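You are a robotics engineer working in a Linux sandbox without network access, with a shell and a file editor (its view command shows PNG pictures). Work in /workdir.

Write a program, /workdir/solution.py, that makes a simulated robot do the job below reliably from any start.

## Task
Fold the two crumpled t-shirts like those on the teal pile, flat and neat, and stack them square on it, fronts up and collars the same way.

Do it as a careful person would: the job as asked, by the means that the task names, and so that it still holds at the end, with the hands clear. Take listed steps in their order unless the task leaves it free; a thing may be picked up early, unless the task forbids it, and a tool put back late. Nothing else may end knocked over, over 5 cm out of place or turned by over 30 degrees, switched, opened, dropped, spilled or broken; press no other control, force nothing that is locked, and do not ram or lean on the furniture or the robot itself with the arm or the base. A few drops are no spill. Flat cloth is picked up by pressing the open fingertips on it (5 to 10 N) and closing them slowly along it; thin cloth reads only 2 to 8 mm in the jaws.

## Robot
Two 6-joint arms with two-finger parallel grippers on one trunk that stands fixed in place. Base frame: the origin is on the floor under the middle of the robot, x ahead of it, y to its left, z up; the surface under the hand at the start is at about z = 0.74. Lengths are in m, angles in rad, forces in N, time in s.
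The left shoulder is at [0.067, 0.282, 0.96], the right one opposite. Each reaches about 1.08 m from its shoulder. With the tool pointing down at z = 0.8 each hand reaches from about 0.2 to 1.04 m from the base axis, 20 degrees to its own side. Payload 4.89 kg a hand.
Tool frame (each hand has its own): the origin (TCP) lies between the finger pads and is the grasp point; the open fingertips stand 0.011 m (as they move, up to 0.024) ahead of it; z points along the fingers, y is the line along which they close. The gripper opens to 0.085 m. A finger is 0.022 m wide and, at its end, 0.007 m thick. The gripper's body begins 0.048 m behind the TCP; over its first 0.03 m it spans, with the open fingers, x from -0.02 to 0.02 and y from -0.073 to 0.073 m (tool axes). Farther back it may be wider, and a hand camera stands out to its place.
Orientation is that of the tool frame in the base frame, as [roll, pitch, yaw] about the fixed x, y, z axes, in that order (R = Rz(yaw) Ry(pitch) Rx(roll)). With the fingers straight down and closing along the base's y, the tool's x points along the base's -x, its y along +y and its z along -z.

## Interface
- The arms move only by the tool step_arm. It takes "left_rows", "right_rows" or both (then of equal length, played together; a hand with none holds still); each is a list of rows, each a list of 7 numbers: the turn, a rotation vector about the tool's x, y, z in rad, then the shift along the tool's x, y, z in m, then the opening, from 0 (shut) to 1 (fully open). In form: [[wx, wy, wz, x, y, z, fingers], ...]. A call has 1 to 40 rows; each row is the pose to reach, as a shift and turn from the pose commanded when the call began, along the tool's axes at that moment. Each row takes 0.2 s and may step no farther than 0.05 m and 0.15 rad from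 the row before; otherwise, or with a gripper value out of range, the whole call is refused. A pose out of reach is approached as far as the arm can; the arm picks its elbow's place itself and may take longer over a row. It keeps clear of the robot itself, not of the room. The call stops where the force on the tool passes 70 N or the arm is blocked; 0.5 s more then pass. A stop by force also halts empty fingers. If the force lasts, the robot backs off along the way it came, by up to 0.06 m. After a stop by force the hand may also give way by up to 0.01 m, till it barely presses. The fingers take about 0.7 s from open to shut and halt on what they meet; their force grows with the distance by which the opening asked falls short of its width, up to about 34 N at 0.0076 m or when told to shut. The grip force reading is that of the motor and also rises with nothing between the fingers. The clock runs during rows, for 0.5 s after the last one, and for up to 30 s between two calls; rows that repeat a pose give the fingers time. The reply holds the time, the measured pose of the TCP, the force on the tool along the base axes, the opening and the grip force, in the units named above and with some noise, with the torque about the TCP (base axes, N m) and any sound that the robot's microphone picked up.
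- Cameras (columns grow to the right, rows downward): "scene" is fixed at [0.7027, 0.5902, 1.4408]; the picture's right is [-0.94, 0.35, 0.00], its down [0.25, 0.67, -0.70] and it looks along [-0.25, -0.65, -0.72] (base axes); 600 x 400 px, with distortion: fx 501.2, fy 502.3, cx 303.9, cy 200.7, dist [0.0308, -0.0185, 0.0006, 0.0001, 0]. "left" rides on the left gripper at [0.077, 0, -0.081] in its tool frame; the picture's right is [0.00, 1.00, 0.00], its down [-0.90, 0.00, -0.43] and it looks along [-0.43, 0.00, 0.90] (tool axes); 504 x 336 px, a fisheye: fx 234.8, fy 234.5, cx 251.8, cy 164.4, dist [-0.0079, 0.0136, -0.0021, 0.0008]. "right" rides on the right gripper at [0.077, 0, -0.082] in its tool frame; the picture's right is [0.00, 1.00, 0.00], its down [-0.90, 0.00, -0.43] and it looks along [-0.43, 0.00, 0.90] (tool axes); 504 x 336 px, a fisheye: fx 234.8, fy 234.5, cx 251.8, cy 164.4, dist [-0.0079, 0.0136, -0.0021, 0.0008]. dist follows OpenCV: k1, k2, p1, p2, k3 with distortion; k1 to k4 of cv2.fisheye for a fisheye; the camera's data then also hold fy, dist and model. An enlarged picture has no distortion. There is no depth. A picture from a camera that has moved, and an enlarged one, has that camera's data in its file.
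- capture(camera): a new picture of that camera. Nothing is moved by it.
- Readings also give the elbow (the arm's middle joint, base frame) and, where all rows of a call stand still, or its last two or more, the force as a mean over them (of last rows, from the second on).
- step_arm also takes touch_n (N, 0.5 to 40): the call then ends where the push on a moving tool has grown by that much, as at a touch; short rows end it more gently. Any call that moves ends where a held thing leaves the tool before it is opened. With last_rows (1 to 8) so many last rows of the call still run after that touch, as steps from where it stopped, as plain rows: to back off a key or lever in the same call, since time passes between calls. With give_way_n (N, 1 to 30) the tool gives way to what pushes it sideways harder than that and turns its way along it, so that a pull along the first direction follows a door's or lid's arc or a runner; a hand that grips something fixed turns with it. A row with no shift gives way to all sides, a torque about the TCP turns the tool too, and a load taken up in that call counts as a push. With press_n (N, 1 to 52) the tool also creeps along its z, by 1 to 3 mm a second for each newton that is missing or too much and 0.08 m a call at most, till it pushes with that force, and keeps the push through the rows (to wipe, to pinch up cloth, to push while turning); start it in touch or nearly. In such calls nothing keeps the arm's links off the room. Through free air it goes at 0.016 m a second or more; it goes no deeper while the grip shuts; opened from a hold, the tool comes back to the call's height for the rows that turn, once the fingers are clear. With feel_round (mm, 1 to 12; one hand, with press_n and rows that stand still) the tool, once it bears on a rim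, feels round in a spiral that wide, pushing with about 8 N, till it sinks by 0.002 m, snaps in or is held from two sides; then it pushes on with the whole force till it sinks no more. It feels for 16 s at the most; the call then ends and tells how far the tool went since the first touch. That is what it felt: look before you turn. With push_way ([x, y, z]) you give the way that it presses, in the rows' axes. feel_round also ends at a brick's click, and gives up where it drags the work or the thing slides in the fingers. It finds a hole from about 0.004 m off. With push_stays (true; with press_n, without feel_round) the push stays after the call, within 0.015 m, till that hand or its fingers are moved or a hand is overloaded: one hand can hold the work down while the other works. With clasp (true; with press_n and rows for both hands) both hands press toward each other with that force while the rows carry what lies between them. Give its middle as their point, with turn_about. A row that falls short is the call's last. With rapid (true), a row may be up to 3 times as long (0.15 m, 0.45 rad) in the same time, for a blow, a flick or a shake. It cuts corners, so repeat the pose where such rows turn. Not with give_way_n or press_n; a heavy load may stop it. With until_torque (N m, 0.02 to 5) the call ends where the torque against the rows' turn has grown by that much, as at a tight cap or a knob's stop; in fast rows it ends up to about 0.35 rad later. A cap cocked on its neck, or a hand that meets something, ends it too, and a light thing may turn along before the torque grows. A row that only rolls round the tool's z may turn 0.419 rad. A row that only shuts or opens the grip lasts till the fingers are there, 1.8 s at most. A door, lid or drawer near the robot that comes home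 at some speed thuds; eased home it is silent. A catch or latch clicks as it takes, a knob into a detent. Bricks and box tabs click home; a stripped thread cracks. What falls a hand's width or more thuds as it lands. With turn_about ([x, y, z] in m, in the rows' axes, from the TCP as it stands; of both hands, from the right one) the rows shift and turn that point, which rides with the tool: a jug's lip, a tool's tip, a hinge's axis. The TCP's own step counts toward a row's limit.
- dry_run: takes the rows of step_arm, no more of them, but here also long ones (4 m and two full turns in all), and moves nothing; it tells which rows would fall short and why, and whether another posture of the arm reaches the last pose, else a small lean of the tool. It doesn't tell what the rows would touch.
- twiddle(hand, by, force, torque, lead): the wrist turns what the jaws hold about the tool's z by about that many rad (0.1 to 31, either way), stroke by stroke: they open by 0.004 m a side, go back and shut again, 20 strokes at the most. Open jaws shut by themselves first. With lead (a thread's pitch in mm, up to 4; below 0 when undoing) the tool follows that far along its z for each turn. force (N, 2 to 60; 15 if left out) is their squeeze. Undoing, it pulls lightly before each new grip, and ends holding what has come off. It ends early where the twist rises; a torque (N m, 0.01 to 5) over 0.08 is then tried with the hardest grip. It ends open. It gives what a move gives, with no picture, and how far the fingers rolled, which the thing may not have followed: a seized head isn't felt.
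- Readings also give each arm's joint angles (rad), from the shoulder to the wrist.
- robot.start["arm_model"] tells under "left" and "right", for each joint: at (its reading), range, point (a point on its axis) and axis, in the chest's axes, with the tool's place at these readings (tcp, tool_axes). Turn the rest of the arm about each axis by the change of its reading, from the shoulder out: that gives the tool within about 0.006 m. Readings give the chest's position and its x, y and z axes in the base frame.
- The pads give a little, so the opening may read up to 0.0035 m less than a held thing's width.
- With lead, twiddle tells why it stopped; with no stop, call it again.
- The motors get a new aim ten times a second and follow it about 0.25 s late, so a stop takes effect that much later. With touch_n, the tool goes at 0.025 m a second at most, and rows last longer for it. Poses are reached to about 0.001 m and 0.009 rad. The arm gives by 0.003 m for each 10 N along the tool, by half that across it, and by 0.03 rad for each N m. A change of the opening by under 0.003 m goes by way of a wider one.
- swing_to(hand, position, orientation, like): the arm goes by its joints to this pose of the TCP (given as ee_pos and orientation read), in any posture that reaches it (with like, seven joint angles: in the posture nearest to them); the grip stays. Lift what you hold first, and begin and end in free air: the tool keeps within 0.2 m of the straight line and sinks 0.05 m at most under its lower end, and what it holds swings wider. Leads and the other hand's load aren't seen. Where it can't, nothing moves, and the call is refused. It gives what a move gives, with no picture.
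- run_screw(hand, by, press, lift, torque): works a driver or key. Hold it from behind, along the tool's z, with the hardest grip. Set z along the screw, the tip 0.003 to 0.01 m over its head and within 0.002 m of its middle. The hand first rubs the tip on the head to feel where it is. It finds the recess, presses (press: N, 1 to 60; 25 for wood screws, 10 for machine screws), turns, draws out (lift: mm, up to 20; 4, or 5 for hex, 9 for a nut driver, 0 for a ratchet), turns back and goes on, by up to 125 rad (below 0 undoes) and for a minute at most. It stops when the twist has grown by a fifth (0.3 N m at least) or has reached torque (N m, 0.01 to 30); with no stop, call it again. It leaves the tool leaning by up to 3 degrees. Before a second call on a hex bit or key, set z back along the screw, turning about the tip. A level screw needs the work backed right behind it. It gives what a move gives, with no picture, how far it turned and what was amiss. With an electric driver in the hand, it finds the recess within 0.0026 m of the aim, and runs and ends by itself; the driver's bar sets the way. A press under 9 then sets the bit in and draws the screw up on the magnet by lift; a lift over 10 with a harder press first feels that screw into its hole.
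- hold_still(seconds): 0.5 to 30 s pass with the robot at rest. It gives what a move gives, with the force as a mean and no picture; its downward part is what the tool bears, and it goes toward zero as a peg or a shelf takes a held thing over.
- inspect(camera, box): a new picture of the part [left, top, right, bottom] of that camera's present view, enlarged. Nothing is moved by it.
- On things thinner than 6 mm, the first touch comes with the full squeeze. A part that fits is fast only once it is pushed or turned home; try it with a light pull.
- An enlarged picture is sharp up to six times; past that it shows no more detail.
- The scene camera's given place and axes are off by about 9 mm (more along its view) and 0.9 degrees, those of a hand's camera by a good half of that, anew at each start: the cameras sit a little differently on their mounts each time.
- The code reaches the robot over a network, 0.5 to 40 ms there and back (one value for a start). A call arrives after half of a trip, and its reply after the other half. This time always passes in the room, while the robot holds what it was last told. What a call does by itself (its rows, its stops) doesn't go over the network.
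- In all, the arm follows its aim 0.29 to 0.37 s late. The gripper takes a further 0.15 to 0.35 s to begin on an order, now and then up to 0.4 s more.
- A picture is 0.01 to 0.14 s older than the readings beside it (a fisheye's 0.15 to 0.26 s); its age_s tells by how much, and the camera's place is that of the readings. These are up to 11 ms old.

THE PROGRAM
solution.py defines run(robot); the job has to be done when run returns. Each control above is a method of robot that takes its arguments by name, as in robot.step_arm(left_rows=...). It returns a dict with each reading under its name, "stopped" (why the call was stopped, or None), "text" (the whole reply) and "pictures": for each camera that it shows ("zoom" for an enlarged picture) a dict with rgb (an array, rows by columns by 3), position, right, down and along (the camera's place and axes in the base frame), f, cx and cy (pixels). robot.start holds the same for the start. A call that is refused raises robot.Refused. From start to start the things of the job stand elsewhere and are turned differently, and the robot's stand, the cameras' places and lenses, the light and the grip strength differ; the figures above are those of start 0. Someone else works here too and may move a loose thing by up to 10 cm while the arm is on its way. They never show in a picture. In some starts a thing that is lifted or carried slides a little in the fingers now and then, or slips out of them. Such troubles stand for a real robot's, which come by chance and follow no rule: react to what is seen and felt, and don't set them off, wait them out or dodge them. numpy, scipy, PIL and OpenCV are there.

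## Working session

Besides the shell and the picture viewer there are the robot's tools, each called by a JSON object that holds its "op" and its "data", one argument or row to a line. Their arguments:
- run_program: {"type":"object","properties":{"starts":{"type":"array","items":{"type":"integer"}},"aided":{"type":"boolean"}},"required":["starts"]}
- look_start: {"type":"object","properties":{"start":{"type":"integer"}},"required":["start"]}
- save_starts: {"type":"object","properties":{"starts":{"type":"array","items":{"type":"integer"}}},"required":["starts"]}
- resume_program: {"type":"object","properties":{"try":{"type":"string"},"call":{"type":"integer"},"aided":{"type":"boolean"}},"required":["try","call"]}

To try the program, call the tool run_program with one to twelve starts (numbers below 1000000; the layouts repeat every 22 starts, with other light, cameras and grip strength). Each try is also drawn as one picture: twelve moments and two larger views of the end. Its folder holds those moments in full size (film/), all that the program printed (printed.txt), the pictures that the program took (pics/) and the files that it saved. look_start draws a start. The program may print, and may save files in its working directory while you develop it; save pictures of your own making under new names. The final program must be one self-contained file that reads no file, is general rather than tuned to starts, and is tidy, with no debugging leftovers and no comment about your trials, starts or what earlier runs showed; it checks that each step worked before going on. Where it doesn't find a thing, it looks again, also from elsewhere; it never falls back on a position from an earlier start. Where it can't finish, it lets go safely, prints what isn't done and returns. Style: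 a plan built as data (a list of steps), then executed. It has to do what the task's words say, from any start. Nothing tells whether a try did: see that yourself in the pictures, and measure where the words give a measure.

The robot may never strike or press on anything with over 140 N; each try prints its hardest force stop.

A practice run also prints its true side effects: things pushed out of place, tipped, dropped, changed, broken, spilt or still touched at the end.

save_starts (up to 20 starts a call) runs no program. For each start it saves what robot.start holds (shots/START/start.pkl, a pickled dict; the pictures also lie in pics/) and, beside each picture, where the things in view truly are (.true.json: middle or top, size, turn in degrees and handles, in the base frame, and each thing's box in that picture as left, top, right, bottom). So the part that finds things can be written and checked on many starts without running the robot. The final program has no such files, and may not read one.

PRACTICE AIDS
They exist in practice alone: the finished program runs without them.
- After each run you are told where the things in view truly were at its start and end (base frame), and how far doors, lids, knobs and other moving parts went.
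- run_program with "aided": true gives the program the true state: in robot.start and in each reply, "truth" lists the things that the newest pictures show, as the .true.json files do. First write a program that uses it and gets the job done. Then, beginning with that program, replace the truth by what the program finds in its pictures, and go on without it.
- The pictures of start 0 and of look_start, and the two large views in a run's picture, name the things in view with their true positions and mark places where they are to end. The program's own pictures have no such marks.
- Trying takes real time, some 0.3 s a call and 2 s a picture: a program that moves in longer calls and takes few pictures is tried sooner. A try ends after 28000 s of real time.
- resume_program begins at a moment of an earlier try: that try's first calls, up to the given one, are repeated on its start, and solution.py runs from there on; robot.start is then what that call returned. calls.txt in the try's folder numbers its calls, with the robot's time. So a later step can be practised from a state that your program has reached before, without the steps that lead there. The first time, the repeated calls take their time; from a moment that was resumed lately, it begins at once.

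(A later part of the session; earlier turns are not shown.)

```bash
cd /workdir; cat dev/p2_eyes.py; cat dev/p2b_shirt.py
```

```text
# ---------------------------------------------------------------- pictures

MAP_X, MAP_Y, MAP_SIZE, PIXEL = 1.3, 1.1, (600, 1050), 0.002  # the top view: its far left corner, rows and columns


def to_world(pixels):
    pixels = np.asarray(pixels, float)
    return np.stack([MAP_X - pixels[..., 1] * PIXEL, MAP_Y - pixels[..., 0] * PIXEL], -1)


def to_map(xy):
    xy = np.asarray(xy, float)
    return np.stack([(MAP_Y - xy[..., 1]) / PIXEL, (MAP_X - xy[..., 0]) / PIXEL], -1)


def blur(image, sigma):
    return cv2.GaussianBlur(image.astype(np.float32), (0, 0), sigma)


def morph(mask, operation, size):
    kernel = cv2.getStructuringElement(cv2.MORPH_ELLIPSE, (size, size))
    return cv2.morphologyEx(mask.astype(np.uint8), operation, kernel) > 0


class View:
    """A hand camera's picture; mount is the shift and turn by which the camera sits off its given place."""

    def __init__(self, hand, picture, mount=np.zeros(6)):
        self.hand, self.picture, self.rgb = hand, picture, np.ascontiguousarray(picture["rgb"])
        given = Rotation.from_matrix(np.array([picture[k] for k in ("right", "down", "along")]).T).as_matrix()
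        self.origin = np.asarray(picture["position"], float) + given @ mount[:3]
        self.axes = given @ Rotation.from_rotvec(mount[3:]).as_matrix()
        self._grids = {}

    def project(self, points):
        q = (points - self.origin) @ self.axes
        r = np.hypot(q[..., 0], q[..., 1]) + 1e-12
        angle = np.arctan2(r, q[..., 2])
        scale = angle * np.polyval([*self.picture["dist"][::-1], 1], angle * angle) / r
        return (self.picture["cx"] + self.picture["f"] * q[..., 0] * scale,
                self.picture["cy"] + self.picture["fy"] * q[..., 1] * scale)

    def from_above(self, image, height=0.0):
        """The image laid on the level plane that high over the table."""
        if height not in self._grids:
            xy = to_world(np.stack(np.meshgrid(np.arange(MAP_SIZE[1]), np.arange(MAP_SIZE[0])), -1))
            u, v = self.project(np.dstack([xy, np.full(MAP_SIZE, TABLE_Z + height)]))
            self._grids[height] = u.astype(np.float32), v.astype(np.float32)
        return cv2.remap(image, *self._grids[height], cv2.INTER_LINEAR)

    def clear(self, height=0.0):
        """The part of the top view that neither the lens's rim nor the open fingers hide."""
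        v, u = np.mgrid[:self.rgb.shape[0], :self.rgb.shape[1]]
        u, v = np.abs(u - self.picture["cx"]) / self.picture["f"], (v - self.picture["cy"]) / self.picture["f"]
        free = (np.hypot(u, v) < 1.04) & (v < 0.56) & ~((v > 0.13) & (u > 0.29) & (u < 0.5 + 1.2 * v))
        return self.from_above(free.astype(np.float32), height) > 0.99

    def balanced(self):
        """The picture with the table's colour as white."""
        rgb = self.rgb.astype(np.float32) + 2
        top = rgb.max(2)
        pale = (top >= np.percentile(top, 55)) & (rgb.min(2) > 0.5 * top)
        return rgb / np.median(rgb[pale], 0)

    def cloth(self, colour, height=0.004):
        """The top view's mask of cloth of that colour, without its print."""
        r, g, b = cv2.split(self.from_above(self.balanced(), height) + 0.01)
        if colour == "orange":
            mask = (r > 1.33 * g) & (r > 1.75 * b)
        elif colour == "green":
            mask = (g > 1.12 * r) & (g > 1.38 * b)
        else:
            mask = (g > 1.4 * r) & (b > 1.35 * r)
        return morph(mask & (np.maximum(r, g) > 0.08), cv2.MORPH_OPEN, 3)


def find_mounts(views):
    """How each hand's camera sits: the mounts with which the rays to the same spots of cloth meet best."""
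    height = 0.035
    origins, axes = np.array([v.origin for v in views]), np.array([v.axes for v in views])
    owner = np.array([HANDS.index(v.hand) for v in views])
    mounts = np.zeros((2, 6))
    for loss in ("soft_l1", "cauchy"):
        placed = [View(v.hand, v.picture, mounts[k]) for v, k in zip(views, owner)]
        textures = [_texture(v, height) for v in placed]
        pairs, rays = [], []
        for i, j in zip(*np.tril_indices(len(views), -1)):
            if dist(origins[i], origins[j]) < 0.45:
                spots = _track(textures[i], textures[j])
                pairs += [(i, j)] * len(spots[0])
                rays.append(np.stack([(np.c_[to_world(s), np.full(len(s), TABLE_Z + height)] - placed[k].origin)
                                      @ placed[k].axes for s, k in zip(spots, (i, j))], 1))
        if len(pairs) < 40:
            break
        pairs, rays = np.array(pairs), np.concatenate(rays)

        def gaps(flat):
            m = flat.reshape(2, 6)
            turned = axes @ Rotation.from_rotvec(m[owner, 3:]).as_matrix()
            shifted = origins + np.einsum("nij,nj->ni", axes, m[owner, :3])
            lines = np.einsum("nkij,nkj->nki", turned[pairs], rays)
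            normal = np.cross(lines[:, 0], lines[:, 1])
            gap = ((shifted[pairs[:, 0]] - shifted[pairs[:, 1]]) * normal).sum(1) / np.linalg.norm(normal, axis=1)
            return np.r_[gap / 0.001, (m / np.repeat([0.005, 0.008], 3)).ravel()]

        mounts = least_squares(gaps, mounts.ravel(), loss=loss, x_scale=0.005).x.reshape(2, 6)
    return dict(zip(HANDS, mounts))


def _texture(view, height):
    rgb = view.from_above(view.balanced(), height) + 0.04
    coloured = morph(rgb.max(2) > 1.7 * rgb.min(2), cv2.MORPH_OPEN, 5)
    coloured = morph(morph(coloured, cv2.MORPH_CLOSE, 31), cv2.MORPH_DILATE, 7)
    grey = np.log(rgb.mean(2))
    return (np.clip(128 + 200 * (grey - blur(grey, 8)), 0, 255).astype(np.uint8),
            coloured & morph(view.clear(height), cv2.MORPH_ERODE, 15))


def _track(first, second):
    spots = cv2.goodFeaturesToTrack(first[0], 150, 0.02, 6, mask=(first[1] & second[1]).astype(np.uint8), blockSize=7)
    if spots is None:
        return np.zeros((0, 2)), np.zeros((0, 2))
    there, found, error = cv2.calcOpticalFlowPyrLK(first[0], second[0], spots, None, winSize=(17, 17))
    back, refound, _ = cv2.calcOpticalFlowPyrLK(second[0], first[0], there, None, winSize=(17, 17))
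    good = ((found & refound) > 0)[:, 0] & (np.linalg.norm(back - spots, axis=2)[:, 0] < 0.4) & (error[:, 0] < 22)
    return spots[good, 0], there[good, 0]


class Shape:
    """The outline of a piece of cloth on the table."""

    def __init__(self, view, colour, contour, height):
        self.view, self.colour, self.height = view, colour, height
        self.mask = cv2.drawContours(np.zeros(MAP_SIZE, np.uint8), [contour], -1, 1, -1) > 0
        self.outline = to_world(contour[:, 0])
        self.points = to_world(np.argwhere(self.mask)[:, ::-1])
        self.centre = self.points.mean(0)
        self.area = len(self.points) * PIXEL ** 2
        self.whole = bool(view.clear(height)[morph(self.mask, cv2.MORPH_DILATE, 5)].all())
        outer, inner = (cv2.distanceTransform(m.astype(np.uint8), cv2.DIST_L2, 0) for m in (~self.mask, self.mask))
        self._distance = blur(np.where(self.mask, 0.5 - inner, outer - 0.5), 0.8) * PIXEL

    def outside(self, xy):
        """How far these points lie outside the outline; below zero within it."""
        pixels = to_map(xy)
        return map_coordinates(self._distance, [pixels[..., 1].ravel(), pixels[..., 0].ravel()], float, 1,
                               mode="nearest").reshape(pixels.shape[:-1])

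    def covers(self, xy):
        return self.outside(xy) < 0

    def tip(self, way):
        """The outermost point in that direction, and the way from it into the cloth."""
        out = self.outline @ way
        point = self.outline[out > out.max() - 0.003].mean(0)
        return point, self.inward(point)

    def inward(self, point, radius=0.045):
        return unit(self.points[np.linalg.norm(self.points - point, axis=1) < radius].mean(0) - point)

    def ends(self):
        """The two points farthest apart."""
        hull = self.outline[cv2.convexHull(self.outline.astype(np.float32), returnPoints=False)[:, 0]]
        apart = np.linalg.norm(hull[:, None] - hull, axis=2)
        i, j = np.unravel_index(apart.argmax(), apart.shape)
        return hull[i], hull[j]


def find_shape(view, colour, table=None, height=0.004):
    """The largest piece of cloth of that colour (on the table, once that is known), or None."""
    mask = view.cloth(colour, height)
    if table is not None:
        xy = to_world(np.stack(np.meshgrid(np.arange(MAP_SIZE[1]), np.arange(MAP_SIZE[0])), -1))
        mask &= table.holds(xy, -0.06)
    contours = cv2.findContours(morph(mask, cv2.MORPH_CLOSE, 5).astype(np.uint8), cv2.RETR_EXTERNAL,
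                                cv2.CHAIN_APPROX_NONE)[0]
    largest = max(contours, key=cv2.contourArea, default=None)
    if largest is None or cv2.contourArea(largest) * PIXEL ** 2 < 0.006:
        return None
    return Shape(view, colour, largest, height)


class Table:
    """The table's near, far and left edge, found as long straight lines round the things that lie on it."""

    def __init__(self, views, things):
        greys = np.array([np.where(morph(v.clear(), cv2.MORPH_ERODE, 9),
                                   np.log(blur(v.from_above(v.balanced()).mean(2), 1.2) + 0.03), np.nan)
                          for v in views])
        low, high = np.min(things, 0), np.max(things, 0)
        self.near = self._edge(greys, 0, low[0] - 0.42, low[0] - 0.06, low[1] + 0.15, high[1] + 0.3, True)
        self.far = self._edge(greys, 0, max(high[0] + 0.06, self.near + 0.5), self.near + 0.95,
                              low[1], high[1] + 0.3, False)
        self.left = self._edge(greys, 1, high[1] + 0.2, min(high[1] + 0.9, MAP_Y - 0.02),
                               self.near + 0.03, self.near + 0.4, False)

    @staticmethod
    def _edge(greys, axis, start, end, side0, side1, last):
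        greys = greys if axis == 0 else greys.transpose(0, 2, 1)
        along, across = (MAP_X, MAP_Y) if axis == 0 else (MAP_Y, MAP_X)
        band = greys[:, :, int((across - side1) / PIXEL):int((across - side0) / PIXEL)]
        steps = np.ma.masked_invalid(band[:, 4:] - band[:, :-4]).transpose(1, 0, 2).reshape(band.shape[1] - 4, -1)
        strength = np.abs(np.ma.median(steps, axis=1).filled(0)) * (steps.count(1) > 60)
        places = along - (np.arange(len(strength)) + 2) * PIXEL
        strength[(places < start) | (places > end)] = 0
        strong = np.flatnonzero(strength >= min(0.5 * strength.max(), 0.15))
        first = strong[0] if last else strong[-1]
        window = np.arange(max(first - 5, 0), min(first + 6, len(strength)))
        return float(places[window[strength[window].argmax()]])

    def holds(self, xy, margin=0.0):
        xy = np.asarray(xy)
        return (xy[..., 0] > self.near + margin) & (xy[..., 0] < self.far - margin) & (xy[..., 1] < self.left - margin)


# ---------------------------------------------------------------- the shirt

# Half of a flat shirt's outline: across from the middle, and up from the line between the collar's tips.
NECK = np.array([(0.0, -0.012), (0.03, -0.009), (0.049, 0.0), (0.056, -0.007)])
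SHOULDER, CUFF_TOP, CUFF_LOW = np.array([0.135, -0.047]), np.array([0.235, -0.128]), np.array([0.175, -0.192])
ARMPIT, HALF_WIDTH, LENGTH = np.array([0.152, -0.182]), 0.151, 0.424
HALF_FOLDED, FOLDED_LENGTH, PILE_HEIGHT, THICKNESS = 0.09, 0.222, 0.042, 0.024  # those of the shirts on the pile
FIRST_FOLD = 0.206  # below the collar; the pinch that lifts the folded shirt draws its fold on to FOLDED_LENGTH


def both_sides(points):
    points = np.asarray(points, float)
    return np.vstack([points[::-1] * (-1, 1), points])


def grid(across, up, spacing=0.01):
    return np.stack(np.meshgrid(np.arange(*across, spacing), np.arange(*up, spacing)), -1).reshape(-1, 2)


class Frame:
    """A shirt's own axes on the table: the origin between the collar's tips, up from the hem to the collar."""

    def __init__(self, origin, up, misfit=0.0):
        self.origin, self.up, self.misfit = np.asarray(origin, float), unit(up), misfit
        self.across = perp(self.up)

    def world(self, own):
        return self.origin + np.asarray(own, float) @ np.array([self.across, self.up])

    def own(self, xy):
        return (np.asarray(xy) - self.origin) @ np.array([self.across, self.up]).T


def fit_frame(shape, line, frame, softness=0.003):
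    """Shifts and turns the frame till the line, given in it, lies on the outline."""
    def gaps(pose):
        return shape.outside(Frame(pose[:2], direction(pose[2])).world(line))

    best = least_squares(gaps, [*frame.origin, heading(frame.up)], loss="soft_l1", f_scale=softness,
                         x_scale=[0.01, 0.01, 3], max_nfev=30)
    return Frame(best.x[:2], direction(best.x[2]), float(np.sqrt(np.mean(best.fun ** 2))))


def find_collars(shape):
    """Frames in which the outline runs like a neck between two shoulders, the best first."""
    ring = polyline(np.vstack([shape.outline, shape.outline[:1]]), 0.004)
    chord = np.roll(ring, -14, 0) - np.roll(ring, 14, 0)
    middles = (np.roll(ring, -14, 0) + np.roll(ring, 14, 0)) / 2
    chest = grid((-0.09, 0.091), (-0.17, -0.04), 0.02)
    found = []
    for droop in (-0.008, 0.005, 0.02):
        line = polyline(both_sides([*NECK, SHOULDER - (0.005, droop)]), 0.005)
        rough = []
        for middle, along in zip(middles, chord):
            for frame in (Frame(middle, way * perp(along)) for way in (1, -1)):
                if shape.covers(frame.world([(0, -0.08), (0, 0.03)])).tolist() == [True, False]:
                    frame.misfit = shape.outside(frame.world(line)).std()
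                    rough.append(frame)
        for frame in _apart(rough)[:3]:
            frame = fit_frame(shape, line, frame)
            notch = shape.outside(frame.world(both_sides(NECK[:3])))
            frame.misfit += 0.02 * (1 - shape.covers(frame.world(chest)).mean()) + 0.5 * np.abs(notch).mean()
            found.append(frame)
    return _apart(found)


def _apart(frames):
    kept = []
    for frame in sorted(frames, key=lambda f: f.misfit):
        if all(dist(frame.origin, other.origin) > 0.03 for other in kept):
            kept.append(frame)
    return kept


def print_spots(shape):
    """The points of the pale print that show."""
    pale = morph(shape.mask, cv2.MORPH_ERODE, 5) & ~shape.view.cloth(shape.colour, shape.height) \
        & (shape.view.from_above(shape.view.balanced(), shape.height).min(2) > 0.35)
    return to_world(np.argwhere(pale)[:, ::-1])


def front_up(shape, frame=None, top=0.07):
    """Whether the print shows on the chest, from top down; without a frame, whether it shows at all."""
    spots = print_spots(shape)
    if frame:
        across, up = frame.own(spots).T
        spots = spots[(np.abs(across) < 0.08) & (-0.25 < up) & (up < -top)]
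    return len(spots) * PIXEL ** 2 > 0.00016


def edge_along(shape, start, way, most=0.3):
    """Where a walk from start, inside the cloth, leaves it."""
    steps = start + np.arange(0, most, 0.001)[:, None] * way
    return steps[np.argmax(np.r_[shape.outside(steps)[:-1] > 0, True])]


Edge = namedtuple("Edge", "run inward")  # a stretch of the outline, and the way from it into the cloth


def straight_edges(shape, shortest, longest):
    """The straight stretches of the outline that lie between two outer corners."""
    ring = polyline(np.vstack([shape.outline, shape.outline[:1]]), 0.003)[:-1]
    bulge = shape.covers(ring[:, None] + 0.02 * direction(np.arange(0, 360, 10)).T).mean(1)
    bulge = (np.roll(bulge, 1) + 2 * bulge + np.roll(bulge, -1)) / 4
    corners = [i for i in range(len(ring)) if bulge[i] < 0.37 and bulge[i] <= np.roll(bulge, 6 - i)[:13].min()]
    edges = []
    for i in corners:
        for j in corners:
            run = np.roll(ring, -i, 0)[:(j - i) % len(ring) + 1]
            if shortest < dist(ring[i], ring[j]) < longest and len(run) * 0.003 < 1.25 * dist(ring[i], ring[j]):
                inward = perp(unit(run[-12] - run[11]))
                inward *= 1 if shape.covers(run[len(run) // 2] + 0.01 * inward) else -1
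                if np.ptp(run[11:-11] @ inward) < 0.014:
                    edges.append(Edge(run, inward))
    return edges


def stitching(shape, run, inward):
    """How much darker than the cloth beside it a line just inside that edge is."""
    depths = np.arange(0.004, 0.0241, 0.001)
    edge = run[10:-10]
    edge = cv2.blur(edge, (1, 7), borderType=cv2.BORDER_REFLECT)[3:-3]
    points = edge[:, None] + depths[:, None] * inward
    u, v = shape.view.project(np.dstack([points, np.full(points.shape[:2], TABLE_Z + shape.height)]))
    grey = np.log(map_coordinates(shape.view.rgb[..., :2].mean(2) + 3.0, [v, u], order=3, mode="nearest"))
    dip = np.median(np.minimum(grey[:, :-10], grey[:, 10:]) - grey[:, 5:-5], 0)
    return float(dip.max())


def find_hem(shape, crease=None):
    """The edge that is as long as a hem, or None; an edge that faces the way crease is known to be a fold."""
    edges = [e for e in straight_edges(shape, 0.255, 0.33) if crease is None or e.inward @ crease > -0.9]
    return max(edges, key=lambda edge: stitching(shape, *edge), default=None)


def hem_frame(hem):
    return Frame((hem.run[0] + hem.run[-1]) / 2 + LENGTH * hem.inward, hem.inward)


def body_line(left=HALF_WIDTH, right=HALF_WIDTH, top=0.22, length=LENGTH):
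    """The lower edge, and the sides up to top; they are that far from the middle."""
    sides = [polyline([(u, -top), (u, 0.02 - length)]) for u in (left, -right)]
    return np.vstack([*sides, polyline([(left - 0.02, -length), (0.02 - right, -length)])])


def folded_line():
    """The outline of a shirt on the pile."""
    top = polyline(both_sides([*NECK, (HALF_FOLDED, -0.035)]))
    return np.vstack([top, body_line(HALF_FOLDED, HALF_FOLDED, 0.035, FOLDED_LENGTH)])


def fit_folded(shape, ups):
    """The frame of a folded shirt whose collar points about one of these ways (degrees)."""
    starts = [Frame(shape.centre + 0.53 * FOLDED_LENGTH * direction(up), direction(up)) for up in ups]
    return min((fit_frame(shape, folded_line(), start) for start in starts), key=lambda frame: frame.misfit)


def fit_pile(shape):
    """The frame of the pile's top shirt, whose print lies away from the collar."""
    spots = print_spots(shape)
    return fit_folded(shape, [heading(shape.centre - spots.mean(0))] if len(spots) > 300 else range(0, 360, 45))


def beyond_folded(frame, xy):
    """How far these points lie outside the box of the folded shirt in that frame."""
    return (np.abs(frame.own(xy) + (0, FOLDED_LENGTH / 2)) - (HALF_FOLDED, FOLDED_LENGTH / 2)).max(-1)


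def sleeve_cover(shape, frame, side):
    """How much of that sleeve's place is covered."""
    corners = np.array([SHOULDER, CUFF_TOP, CUFF_LOW, ARMPIT], np.float32)
    around = grid((0.15, 0.24), (-0.2, -0.04), 0.005)
    inside = [p for p in around if cv2.pointPolygonTest(corners, p.tolist(), False) > 0]
    return float(shape.covers(frame.world(np.array(inside) * (side, 1))).mean())
```

```bash
cd /workdir; cat dev/stk.py; cat dev/flaps.py; cat dev/f2.py; cat dev/st.py; ls runs; python3 dev/flaps.py 020; python3 dev/stk.py 020
```

```text
# stk.py RUN : package, pile and stack views, one row a try
import sys; exec(open('/workdir/dev/ds.py').read())
rows=[]; px=330
for d in sorted(glob.glob(f'/workdir/runs/{sys.argv[1]}*')):
    L=open(d+'/log.txt').read().split('\n'); last=None; ims=[]; seq=[]
    for l in L:
        m=re.search(r'\] look o(\d+)',l)
        if m: last=m[1]
        if re.search(r'\] package ',l): pk=last
        if re.search(r'\] stack ',l): seq+=[(pk,0.014),(last,0.06+0.024*(len(seq)>0))]
    for n,h in seq:
        v,col,t,T=load_view(f'{d}/v{n}.pkl'); s=find_shape(v,col,T,h)
        im=aligned(v,s.centre,X,0.165,0.001,h)[:px,:px].copy(); im=np.clip(im*(215/np.percentile(im,80)),0,255).astype('u1')
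        cv2.putText(im,d[14:]+' v'+n,(2,11),0,0.4,(0,0,0),1); ims.append(im)
    rows+=(ims+[np.zeros((px,px,3),'u1')]*4)[:4]
save(rows,4) if len(rows)<=12 else save([r for k in range(0,len(rows)//4) for r in rows[4*k:4*k+4]],4*(2 if len(rows)>12 else 1))
import sys,glob,re,ast,numpy as np
for d in sorted(glob.glob(f'runs/{sys.argv[1]}*')):
    last=None; route=''
    for l in open(d+'/log.txt'):
        m=re.search(r'\] look o(\d+) (green|orange).*open (\S+) top (\S+) (\[\[.*\]\]) (\[.*\])',l)
        if m: last=m
        if '] route' in l: route=ast.literal_eval(re.search(r'route (\[[^\]]*\])',l)[1]).index(True)
        m=re.search(r'\] (package|stack) \[\s*(\S+)\s+(\S+)\s*\] (\S+) (\S+)',l)
        if m and last:
            o=np.array([float(m[2]),float(m[3])]); a=np.radians(float(m[4])); up=np.array([np.cos(a),np.sin(a)]); ac=np.array([-up[1],up[0]])
            f=lambda q:(np.round([(q[:2]-o)@ac*1000,(q[:2]-o)@up*1000,(q[2]-.74)*1000]).astype(int).tolist())
            print(d[5:],last[1],m[1][:5],'r%s'%route if m[1]=='stack' else '  ','open',last[3],'top',last[4],'hem',*[f(np.array(q)) for q in ast.literal_eval(last[5])[:2]],'sl',*[f(np.array(q)) for q in ast.literal_eval(last[5])[2:]],'neck',f(np.array(ast.literal_eval(last[6]))),m[5])
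def fit_package(s, f):
    return fit_frame(s, np.vstack([polyline([(k * 0.09, -0.05), (k * 0.09, -0.2)]) for k in (1, -1)] + [polyline([(-0.07, -0.222), (0.07, -0.222)])]), f)

def spin(c, centre, to, degrees, force=4, width=0.07):
    arms = c.arms; h = handiest(centre)
    yaw = arm_plane(h, centre)[0] - degrees / 2
    arms.move({h: Aim(over(centre, 0.11), yaw, width / JAWS, roll=0), OTHER[h]: c.resting(OTHER[h])},
              {"step": SLOW, h: Aim(over(centre, 0.006))}, hold=1)
    c.note("over")
    arms.move({"rows": 4, h: Aim()}, {h: Aim(over(to, 0.006), yaw + degrees)}, step=SLOW, hold=1, press_n=force)
    c.note("spun")
    arms.move({"step": SLOW, h: Aim(over(to, 0.04))}, {h: Aim(over(to, 0.12))})

def transport(c, colour, s, f, pile, top, V):
    arms = c.arms
    sign = 1 if V["end"] == "fold" else -1     # inward, along up
    edges = [edge_along(s, f.world((k * V["u"], -0.12)), -sign * f.up) for k in (1, -1)]
    ps = by_side(*[edge_pinch(p, sign * f.up, V["depth"], 0.012, height=0.005, force=V["force"]) for p in edges])
    c.pinch(ps, {h: -SIDE[h] * 90 for h in HANDS})
    ends = {h: p.xy + p.sweep for h, p in ps.items()}
    mid, width, line = sum(ends.values()) / 2, dist(*ends.values()), unit(ends["left"] - ends["right"])
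    held = f.own(mid); drop = -held[1] if sign > 0 else 0.222 + held[1]
    inward = sign * f.up
    c.carry(*[c.pair(mid + drop * (1 - np.cos(t)) * inward, line, width, 0.01 + drop * np.sin(t)) for t in np.radians([15, 30, 45, 60, 75])],
            c.pair(mid + 0.9 * drop * inward, line, width, drop + top + 0.06), step=SLOW)
    c.note("scene", "hanging")
    way = -sign * pile.up
    end = pile.world((-held[0], held[1])) + V["beyond"] * way
    foot = end - (drop + V["drag"]) * way
    swing = wrap(heading(pile.across) - heading(line), 180); across = direction(heading(line) + swing)
    yaws = {h: arms.yaw[h] + swing for h in HANDS}
    P = lambda xy, z, **kw: c.pair(xy, across, width, z, **kw)
    c.carry({"step": 0.06, **P(foot, drop + top + 0.05, yaws=yaws)}, {"rows": 3, "left": Aim()}, step=SLOW)
    c.note("scene", "over pile")
    rolls = lambda share: {h: c.trailing(h, way, V["tilt"][h] * share) for h in HANDS}
    c.carry(P(foot, drop + top + 0.012),
            *[P(foot + (drop + V["drag"]) * np.sin(t) ** V["bow"] * way, top + 0.012 + drop * np.cos(t) ** V["bow"], rolls=rolls(np.sin(t)))
              for t in np.radians(np.linspace(12, 89.99, 9))], step=SLOW)
    c.note("laid"); c.note("scene", "laid")
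    c.let_go(HANDS, V["open"], 0.03 * way)
    c.places[colour] = pile.world((0, -0.11))

def report(c, colour, pile, level):
    s = c.look(colour, 0.36, level, "right"); c.note("draw", s, pile.world(PACKAGE)); measure(c, s, pile); c.note("scene")
    return s

def transport1(c, colour, s, f, pile, top, V):
    arms = c.arms; h = "right"
    sign = 1 if V["end"] == "fold" else -1     # inward, along up
    inward, way = sign * f.up, -sign * pile.up
    p = edge_pinch(edge_along(s, f.world((0, -0.12)), -inward), inward, V["depth"], 0.012, height=0.005, force=V["force"])
    swing = wrap(heading(way) - heading(inward))
    if abs(swing) > 150: swing = swing % 360
    c.pinch({h: p}, {h: 20 - swing / 2})
    mid = p.xy + p.sweep
    held = f.own(mid); drop = -held[1] if sign > 0 else 0.222 + held[1]
    A = lambda xy, z, *a, **kw: {h: Aim(over(xy, z), *a, **kw)}
    c.carry(*[A(mid + drop * (1 - np.cos(t)) * inward, 0.01 + drop * np.sin(t)) for t in np.radians([15, 30, 45, 60, 75])],
            A(mid + 0.9 * drop * inward, drop + top + 0.06), step=SLOW)
    c.note("scene", "hanging")
    end = pile.world((-held[0], held[1])) + V["beyond"] * way
    foot = end - (drop + V["drag"]) * way
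    c.carry({"step": 0.06, "rows": int(abs(swing) / 14) + 1, **A(foot, drop + top + 0.05, arms.yaw[h] + swing)}, {"rows": 4, h: Aim()}, step=0.05)
    c.note("scene", "over pile")
    c.carry(A(foot, drop + top + 0.012),
            *[A(foot + (drop + V["drag"]) * np.sin(t) ** V["bow"] * way, top + 0.012 + drop * np.cos(t) ** V["bow"], roll=c.trailing(h, way, V["tilt"] * np.sin(t)))
              for t in np.radians(np.linspace(12, 89.99, 9))], step=SLOW)
    c.note("laid"); c.note("scene", "laid")
    c.let_go([h], V["open"], 0.03 * way)
    c.places[colour] = pile.world((0, -0.11))
STATE = {'mounts': {'left': [-0.003775, -0.002097, 0.002571, 0.002154, -0.001102, 0.005837], 'right': [0.002376, 0.000391, 0.011106, -0.011125, 0.012057, 0.00596]}, 'middle': [0.568, 0.092221], 'places': {'teal': [0.477016, -0.337779], 'green': [0.677584, -0.061765], 'orange': [0.697765, 0.073574]}, 'table': {'near': 0.288, 'far': 0.982, 'left': 0.852}, 'yaw': {'left': 0, 'right': 0}, 'roll': {'left': 0, 'right': 0}}
def restore(robot):
    c = Cell(Spy(robot)); A = lambda d: {k: np.array(v) for k, v in d.items()}
    c.mounts, c.places, c.middle = A(STATE["mounts"]), A(STATE["places"]), np.array(STATE["middle"])
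    c.table = Table.__new__(Table); c.table.__dict__.update(STATE["table"]); c.arms.yaw = dict(STATE["yaw"]); c.arms.roll = dict(STATE["roll"])
    return c
def peek(c, colour, level=0.004):
    hand = min(HANDS, key=lambda h: dist(c.arms.place(h)[:2], c.places[colour]))
    s = find_shape(c.capture(hand), colour, c.table, level); c.note("look", s); return s
002_start0
003_start0
004_start0
004_start1
004_start4
005_start0
005_start10
005_start13
005_start14
005_start18
005_start3
005_start5
005_start9
006_start0
006_start1
006_start13
006_start18
006_start2
006_start3
007_start0
007_start1
007_start13
007_start18
007_start2
007_start3
008_start0
008_start1
008_start13
008_start18
008_start2
008_start3
009_start0
010_start0
011_start0
012_start0
013_start0
013_start13
013_start18
013_start3
013_start5
013_start9
014_start10
014_start13
014_start14
014_start18
014_start3
014_start5
015_start14
015_start18
015_start3
015_start5
016_start14
016_start18
016_start3
016_start5
017_start10
017_start13
017_start14
017_start18
017_start3
017_start5
018_start10
018_start13
018_start14
018_start18
018_start3
018_start5
019_start13
019_start14
019_start3
020_start23
020_start25
020_start27
020_start35
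020_start36
020_start40
020_start23 09 packa    open 0.28 top 0.776 hem [-34, 2, 2] [51, 17, 2] sl [-30, -106, 11] [61, -108, 16] neck [-2, -11, 2] 0.0051
020_start23 10 packa    open 0.28 top 0.776 hem [-33, -1, 2] [52, 14, 2] sl [-29, -109, 12] [63, -110, 16] neck [-1, -14, 2] 0.0047
020_start23 12 stack r1 open 0.29 top 0.817 hem [75, -31, 47] [-80, -22, 51] sl [28, -100, 68] [-48, -97, 55] neck [-3, -13, 43] 0.0083
020_start23 23 packa    open 0.26 top 0.778 hem [-37, 8, 2] [20, 6, 2] sl [64, -85, 11] [-60, -101, 18] neck [2, -9, 2] 0.0026
020_start23 23 packa    open 0.26 top 0.778 hem [-37, 8, 2] [20, 6, 2] sl [64, -85, 11] [-60, -101, 18] neck [2, -9, 2] 0.0026
020_start23 25 stack r1 open 0.25 top 0.843 hem [48, -31, 64] [-51, -30, 63] sl [-58, -75, 78] [52, -97, 79] neck [2, -20, 49] 0.0057
020_start25 10 packa    open 0.27 top 0.776 hem [-42, 15, 2] [26, 5, 2] sl [60, -91, 15] [-58, -107, 16] neck [-10, -7, 2] 0.0014
020_start25 11 packa    open 0.27 top 0.774 hem [-37, 16, 2] [26, 4, 3] sl [60, -92, 15] [-55, -104, 15] neck [-7, -8, 2] 0.0009
020_start25 13 stack r3 open 0.31 top 0.825 hem [104, -30, 40] [-106, -81, 2] sl [-91, -96, 51] [61, -108, 59] neck [4, -10, 43] 0.0097
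020_start25 26 packa    open 0.26 top 0.778 hem [-55, 15, 2] [45, 12, 2] sl [45, -107, 9] [-73, -120, 15] neck [4, -9, 2] 0.001
020_start25 26 packa    open 0.26 top 0.778 hem [-55, 15, 2] [45, 12, 2] sl [45, -107, 9] [-73, -120, 15] neck [4, -9, 2] 0.001
020_start25 28 stack r3 open 0.28 top 0.853 hem [103, -39, 68] [-98, -34, 39] sl [-79, -95, 74] [74, -119, 76] neck [-1, -19, 47] 0.0091
020_start27 09 packa    open 0.26 top 0.781 hem [-42, 8, 10] [31, 9, 2] sl [-34, -112, 14] [53, -105, 17] neck [-1, -15, 2] 0.0011
020_start27 10 packa    open 0.27 top 0.78 hem [-40, 11, 8] [32, 9, 2] sl [-34, -109, 13] [52, -104, 17] neck [0, -13, 2] 0.0018
020_start27 12 stack r3 open 0.28 top 0.821 hem [45, -39, 57] [-106, -51, 2] sl [18, -67, 61] [-41, -96, 49] neck [-3, -20, 43] 0.0077
020_start27 20 packa    open 0.26 top 0.777 hem [-57, 13, 2] [22, 4, 2] sl [-59, -96, 16] [36, -113, 15] neck [13, -7, 2] 0.0011
020_start27 21 packa    open 0.26 top 0.777 hem [-58, 10, 2] [19, 2, 2] sl [-61, -97, 14] [36, -115, 16] neck [13, -8, 2] 0.001
020_start27 23 stack r3 open 0.29 top 0.853 hem [93, -37, 59] [-119, -38, 42] sl [10, -42, 61] [-25, -110, 63] neck [-5, -22, 47] 0.011
020_start35 10 packa    open 0.28 top 0.775 hem [-40, 14, 2] [31, 11, 2] sl [77, -99, 11] [-59, -122, 14] neck [5, -12, 2] 0.0016
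020_start35 10 packa    open 0.28 top 0.775 hem [-40, 14, 2] [31, 11, 2] sl [77, -99, 11] [-59, -122, 14] neck [5, -12, 2] 0.0016
020_start35 12 stack r0 open 0.28 top 0.819 hem [73, -19, 54] [-47, -41, 56] sl [-58, -89, 64] [58, -115, 51] neck [-3, -10, 43] 0.0031
020_start35 22 packa    open 0.27 top 0.775 hem [-25, 14, 2] [33, 11, 4] sl [-37, -126, 10] [-64, -104, 18] neck [-11, -14, 2] 0.0012
020_start35 23 packa    open 0.27 top 0.777 hem [-20, 14, 2] [39, 10, 3] sl [-33, -125, 9] [-58, -103, 17] neck [-6, -12, 2] 0.0013
020_start35 25 stack r0 open 0.27 top 0.842 hem [44, -18, 59] [-70, -16, 62] sl [31, -114, 79] [55, -104, 71] neck [6, -17, 61] 0.0052
020_start36 10 packa    open 0.26 top 0.78 hem [-23, 3, 1] [38, 14, 2] sl [46, -100, 15] [-59, -78, 9] neck [-7, -12, 2] 0.0023
020_start36 11 packa    open 0.26 top 0.779 hem [-23, -1, 1] [35, 11, 2] sl [46, -104, 16] [-60, -80, 10] neck [-9, -15, 2] 0.0028
020_start36 13 stack r0 open 0.26 top 0.843 hem [56, -6, 38] [-63, -27, 47] sl [-57, -101, 60] [6, 11, 28] neck [15, -41, 46] 0.0098
020_start36 27 packa    open 0.28 top 0.777 hem [-48, 18, 2] [36, 12, 2] sl [71, -111, 11] [-43, -112, 16] neck [-5, -17, 2] 0.0045
020_start36 27 packa    open 0.28 top 0.777 hem [-48, 18, 2] [36, 12, 2] sl [71, -111, 11] [-43, -112, 16] neck [-5, -17, 2] 0.0045
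020_start36 29 stack r0 open 0.26 top 0.866 hem [66, -12, 79] [-49, -14, 62] sl [-63, -7, 43] [43, -115, 79] neck [-27, -50, 88] 0.0072
020_start40 15 packa    open 0.28 top 0.781 hem [-52, 19, 2] [37, 17, 5] sl [31, -103, 15] [-26, -134, 21] neck [2, -24, 2] 0.001
020_start40 15 packa    open 0.28 top 0.781 hem [-52, 19, 2] [37, 17, 5] sl [31, -103, 15] [-26, -134, 21] neck [2, -24, 2] 0.001
020_start40 17 stack r0 open 0.28 top 0.817 hem [94, -6, 50] [-56, -1, 53] sl [-35, -93, 50] [32, -111, 49] neck [-11, -19, 53] 0.0084
020_start40 26 packa    open 0.28 top 0.777 hem [-59, 20, 2] [39, 22, 2] sl [-26, -117, 14] [-71, -114, 18] neck [7, -22, 2] 0.0024
020_start40 26 packa    open 0.28 top 0.777 hem [-59, 20, 2] [39, 22, 2] sl [-26, -117, 14] [-71, -114, 18] neck [7, -22, 2] 0.0024
020_start40 28 stack r0 open 0.3 top 0.842 hem [98, -17, 52] [-63, -2, 68] sl [38, -92, 72] [107, -86, 72] neck [-9, -11, 62] 0.0101
```

View /workdir/m.png

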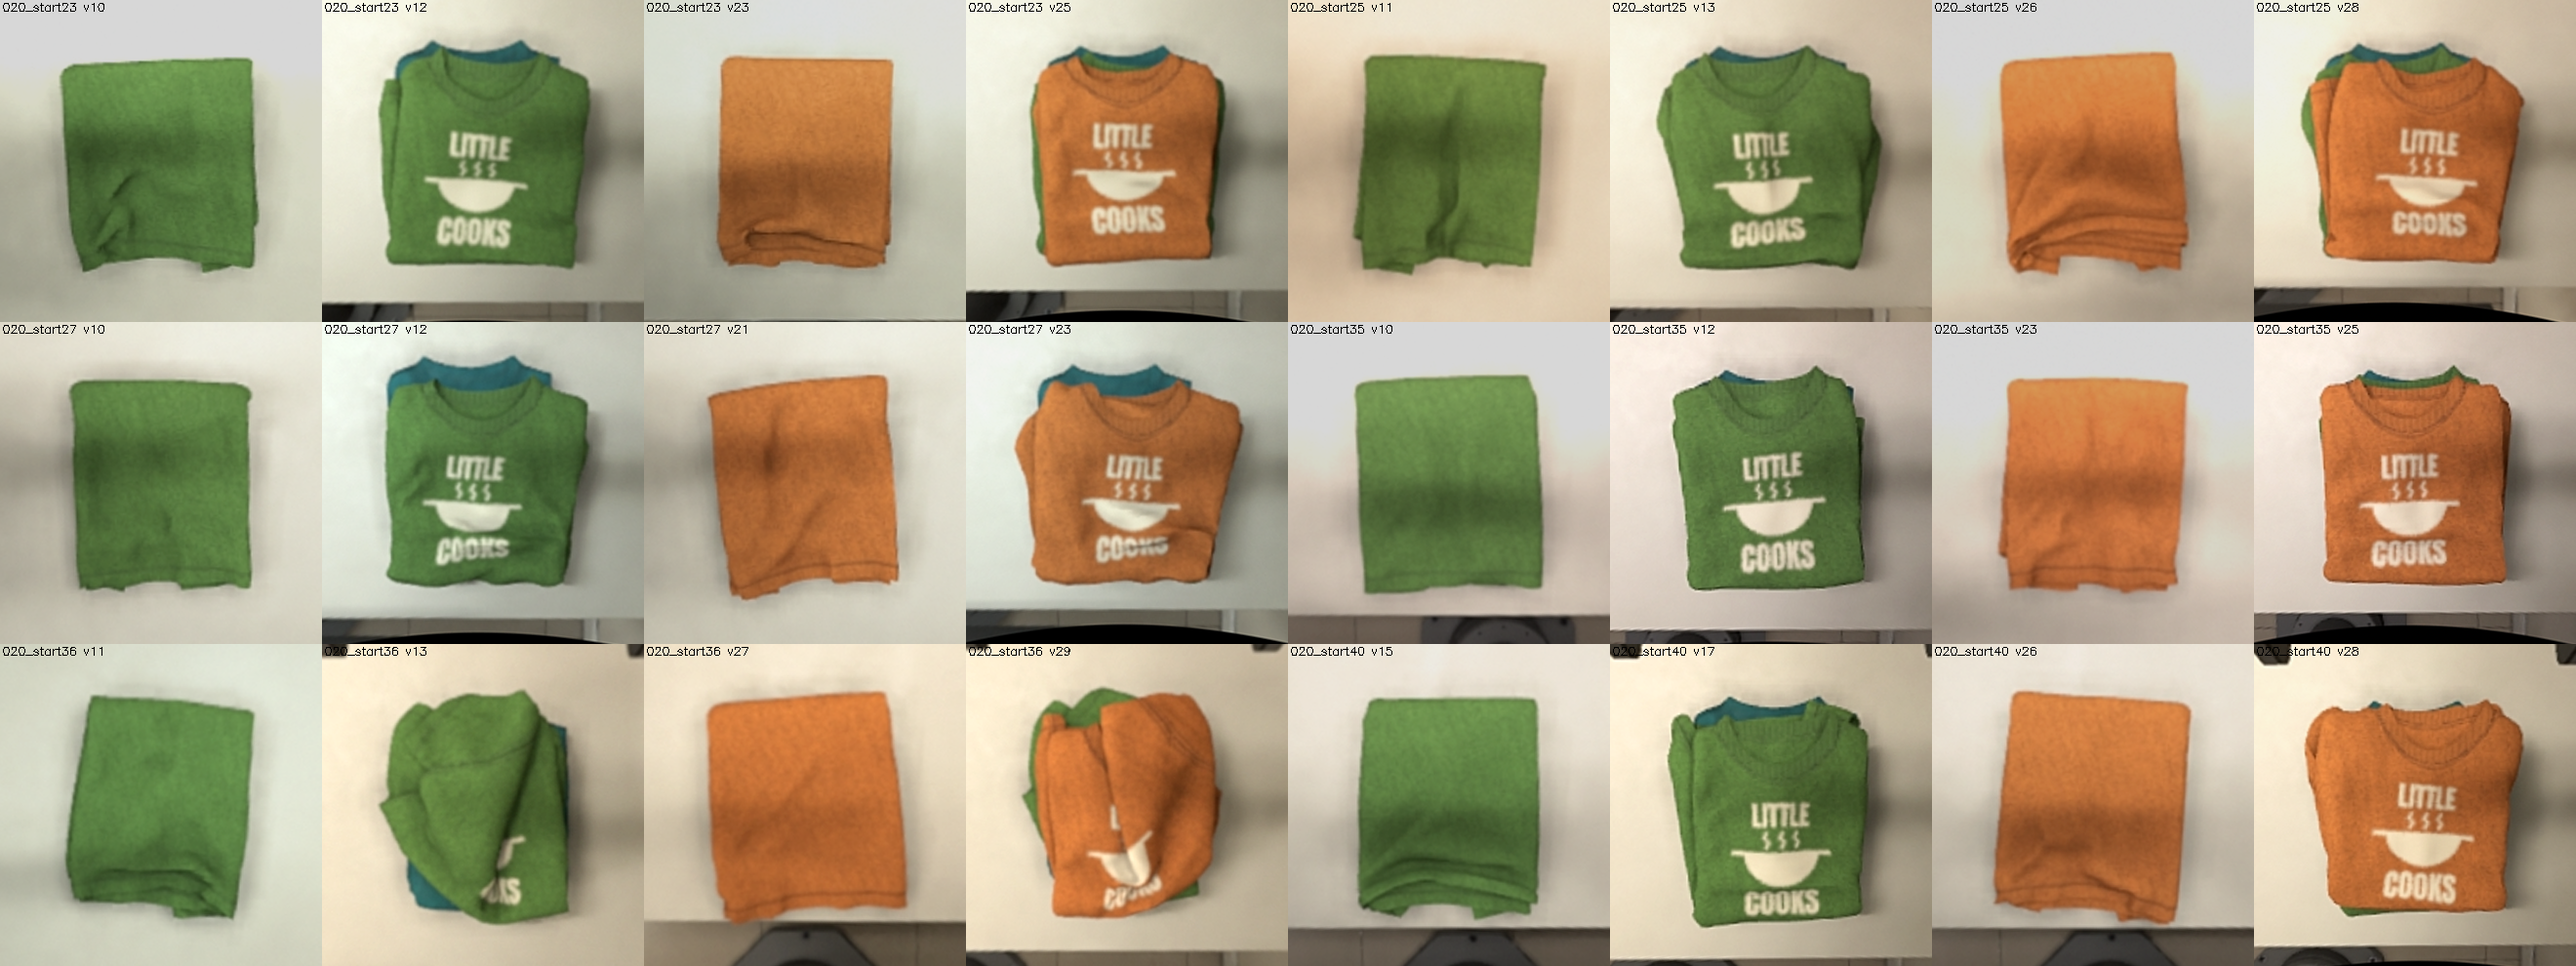

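```bash
cd /workdir; ls runs/020_start36 runs/020_start36/film; cat runs/020_start35/*.txt | tail -n 30 | cut -c1-400; ls start0/pics
```

```text
runs/020_start36:
c01.pkl
c02.pkl
c03.pkl
c04.pkl
c05.pkl
c06.pkl
c07.pkl
c08.pkl
c09.pkl
c10.pkl
c11.pkl
c12.pkl
c13.pkl
c14.pkl
c15.pkl
c16.pkl
c17.pkl
c18.pkl
c19.pkl
c20.pkl
c21.pkl
c22.pkl
c23.pkl
c24.pkl
c25.pkl
c26.pkl
c27.pkl
c28.pkl
c29.pkl
calls.txt
film
film.png
k01.png
k02.png
log.txt
o01.png
o02.png
o03.png
o04.png
o05.png
o06.png
o07.png
o08.png
o09.png
o10.png
o11.png
o12.png
o13.png
o14.png
o15.png
o16.png
o17.png
o18.png
o19.png
o20.png
o21.png
o22.png
o23.png
o24.png
o25.png
o26.png
o27.png
o28.png
o29.png
pics
printed.txt
solution.py
v01.pkl
v02.pkl
v03.pkl
v04.pkl
v05.pkl
v06.pkl
v07.pkl
v08.pkl
v09.pkl
v10.pkl
v11.pkl
v12.pkl
v13.pkl
v14.pkl
v15.pkl
v16.pkl
v17.pkl
v18.pkl
v19.pkl
v20.pkl
v21.pkl
v22.pkl
v23.pkl
v24.pkl
v25.pkl
v26.pkl
v27.pkl
v28.pkl
v29.pkl

runs/020_start36/film:
00_0s.png
01_34s.png
02_56s.png
03_86s.png
04_114s.png
05_136s.png
06_172s.png
07_198s.png
08_255s.png
09_322s.png
10_379s.png
11_427s.png
306 s: fold the second shirt in half
[c149 309s/2602] look o21 orange [0.618 0.155] area 0.0752 len 0.456 True open 0.52 top 0.781 [[0.406, 0.14, 0.754], [0.413, 0.19, 0.759], [0.714, 0.115, 0.749], [0.731, 0.089, 0.763]] [0.83, 0.138, 0.742]
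[c149 309s/2602] body [0.832 0.148] -2.0 0.0036 low [-0.431, -0.426, -0.429] sides [[0.084, 0.087, 0.089, 0.091, 0.088], [-0.091, -0.09, -0.089, -0.09, -0.088]] top [-0.006, 0.001, -0.005, 0.01, -0.01]
[c150 312s/2610] over {'left': (array([0.417, 0.229]), array([-92.,   0.,   0.])), 'right': (array([0.41 , 0.097]), array([88.,  0.,  0.]))}  |l [0.413, 0.229, 0.006] F[-0.9, 0.5, 0.8] o0.0365 |r [0.412, 0.098, 0.008] F[0.5, -0.1, -0.3] o0.0354
[c151 314s/2647] pinched  |l [0.435, 0.228, 0.004] F[-1.1, 0.0, 6.4] o0.0065 |r [0.429, 0.097, 0.004] F[-1.0, -0.6, 7.4] o0.0038
[c152 314s/2649] route [True, False, False, False]  |l [0.435, 0.228, 0.004] F[-1.1, 0.0, 6.4] o0.0065 |r [0.429, 0.097, 0.004] F[-1.0, -0.6, 7.4] o0.0038
[c153 319s/2716] carried  |l [0.823, 0.215, 0.023] F[-0.4, 0.9, 0.5] o0.0061 |r [0.819, 0.081, 0.02] F[0.3, -0.5, -0.2] o0.0038
322 s: turn the second shirt to suit the pile
[c156 324s/2755] look o22 orange [0.74  0.151] area 0.0381 len 0.269 True open 0.27 top 0.775 [[0.853, 0.123, 0.742], [0.852, 0.181, 0.744], [0.713, 0.114, 0.75], [0.734, 0.087, 0.758]] [0.826, 0.137, 0.742]
[c156 324s/2755] package [0.84  0.148] -1.4 0.0012 low [-0.204, -0.208, -0.206] sides [[0.09, 0.092, 0.091], [-0.091, -0.091, -0.092]] top [0.004, 0.009, 0.001, 0.008, 0.007]
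335 s: lay the second shirt on the pile
[c162 337s/2926] look o23 orange [0.604 0.162] area 0.0382 len 0.271 True open 0.27 top 0.777 [[0.491, 0.188, 0.742], [0.492, 0.129, 0.743], [0.63, 0.194, 0.749], [0.61, 0.22, 0.757]] [0.516, 0.172, 0.742]
[c162 337s/2926] package [0.504 0.167] 177.2 0.0013 low [-0.202, -0.208, -0.207] sides [[0.09, 0.092, 0.091], [-0.091, -0.091, -0.092]] top [0.002, 0.01, 0.004, 0.008, 0.003]
[c164 339s/2930] look o24 green [ 0.567 -0.236] area 0.0383 len 0.266 True open 0.28 top 0.819 [[0.66, -0.156, 0.793], [0.645, -0.277, 0.796], [0.597, -0.291, 0.804], [0.565, -0.177, 0.791]] [0.673, -0.232, 0.783]
[c164 339s/2930] pile [ 0.693 -0.236] 1.0 0.0  |l [0.449, 0.58, 0.359] F[-0.5, 0.1, -0.4] o0.0851 |r [0.622, -0.237, 0.301] F[-0.4, 1.5, 0.4] o0.0851
[c165 342s/2945] over {'left': (array([0.701, 0.223]), array([-93.,   0.,   0.])), 'right': (array([0.7  , 0.091]), array([87.,  0.,  0.]))}  |l [0.701, 0.221, 0.01] F[0.4, -0.2, 0.9] o0.0403 |r [0.699, 0.092, 0.01] F[0.3, 0.5, 0.9] o0.0403
[c166 344s/3001] pinched  |l [0.683, 0.224, 0.008] F[1.4, 0.2, 7.8] o0.0065 |r [0.681, 0.093, 0.008] F[1.4, 3.3, 5.8] o0.0068
[c167 348s/3063] carried  |l [0.496, 0.233, 0.357] F[0.3, -0.3, -0.8] o0.0065 |r [0.489, 0.102, 0.355] F[0.6, 0.3, -1.0] o0.0068
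[c168 351s/3109] carried  |l [0.712, -0.17, 0.335] F[0.4, -0.4, 0.5] o0.0065 |r [0.715, -0.299, 0.338] F[-0.3, -0.1, -0.4] o0.0068
[c169 351s/3110] route [True, False, False, False]  |l [0.712, -0.17, 0.335] F[0.4, -0.4, 0.5] o0.0065 |r [0.715, -0.299, 0.338] F[-0.3, -0.1, -0.4] o0.0068
[c170 354s/3198] carried  |l [0.481, -0.171, 0.094] F[-0.2, -0.6, -0.4] o0.0065 |r [0.482, -0.306, 0.094] F[-0.1, 0.9, 0.5] o0.0064
357 s: check the second shirt on the pile
[c173 359s/3245] look o25 orange [ 0.56 -0.24] area 0.0376 len 0.266 True open 0.27 top 0.842 [[0.659, -0.194, 0.799], [0.662, -0.308, 0.802], [0.563, -0.208, 0.819], [0.572, -0.184, 0.811]] [0.66, -0.232, 0.801]
the orange shirt lies 16 mm and -0 degrees off the pile, and juts out by 15 mm
[c173 359s/3245] stack [ 0.677 -0.238] 0.6 0.0052 low [-0.221, -0.221, -0.218] sides [[0.095, 0.093, 0.091], [-0.099, -0.094, -0.092]] top [-0.017, -0.01, -0.02, -0.015, -0.015]
[c173 359s/3245] scene stack  |l [0.453, 0.578, 0.359] F[0.2, 0.8, -0.3] o0.0363 |r [0.632, -0.238, 0.301] F[0.6, 0.6, 1.5] o0.0851
done
the green shirt lies 9 mm and 2 degrees off the pile, and juts out by 12 mm
the orange shirt lies 16 mm and -0 degrees off the pile, and juts out by 15 mm
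done
000_left.json
000_left.png
000_right.json
000_right.png
000_scene.json
000_scene.png
```

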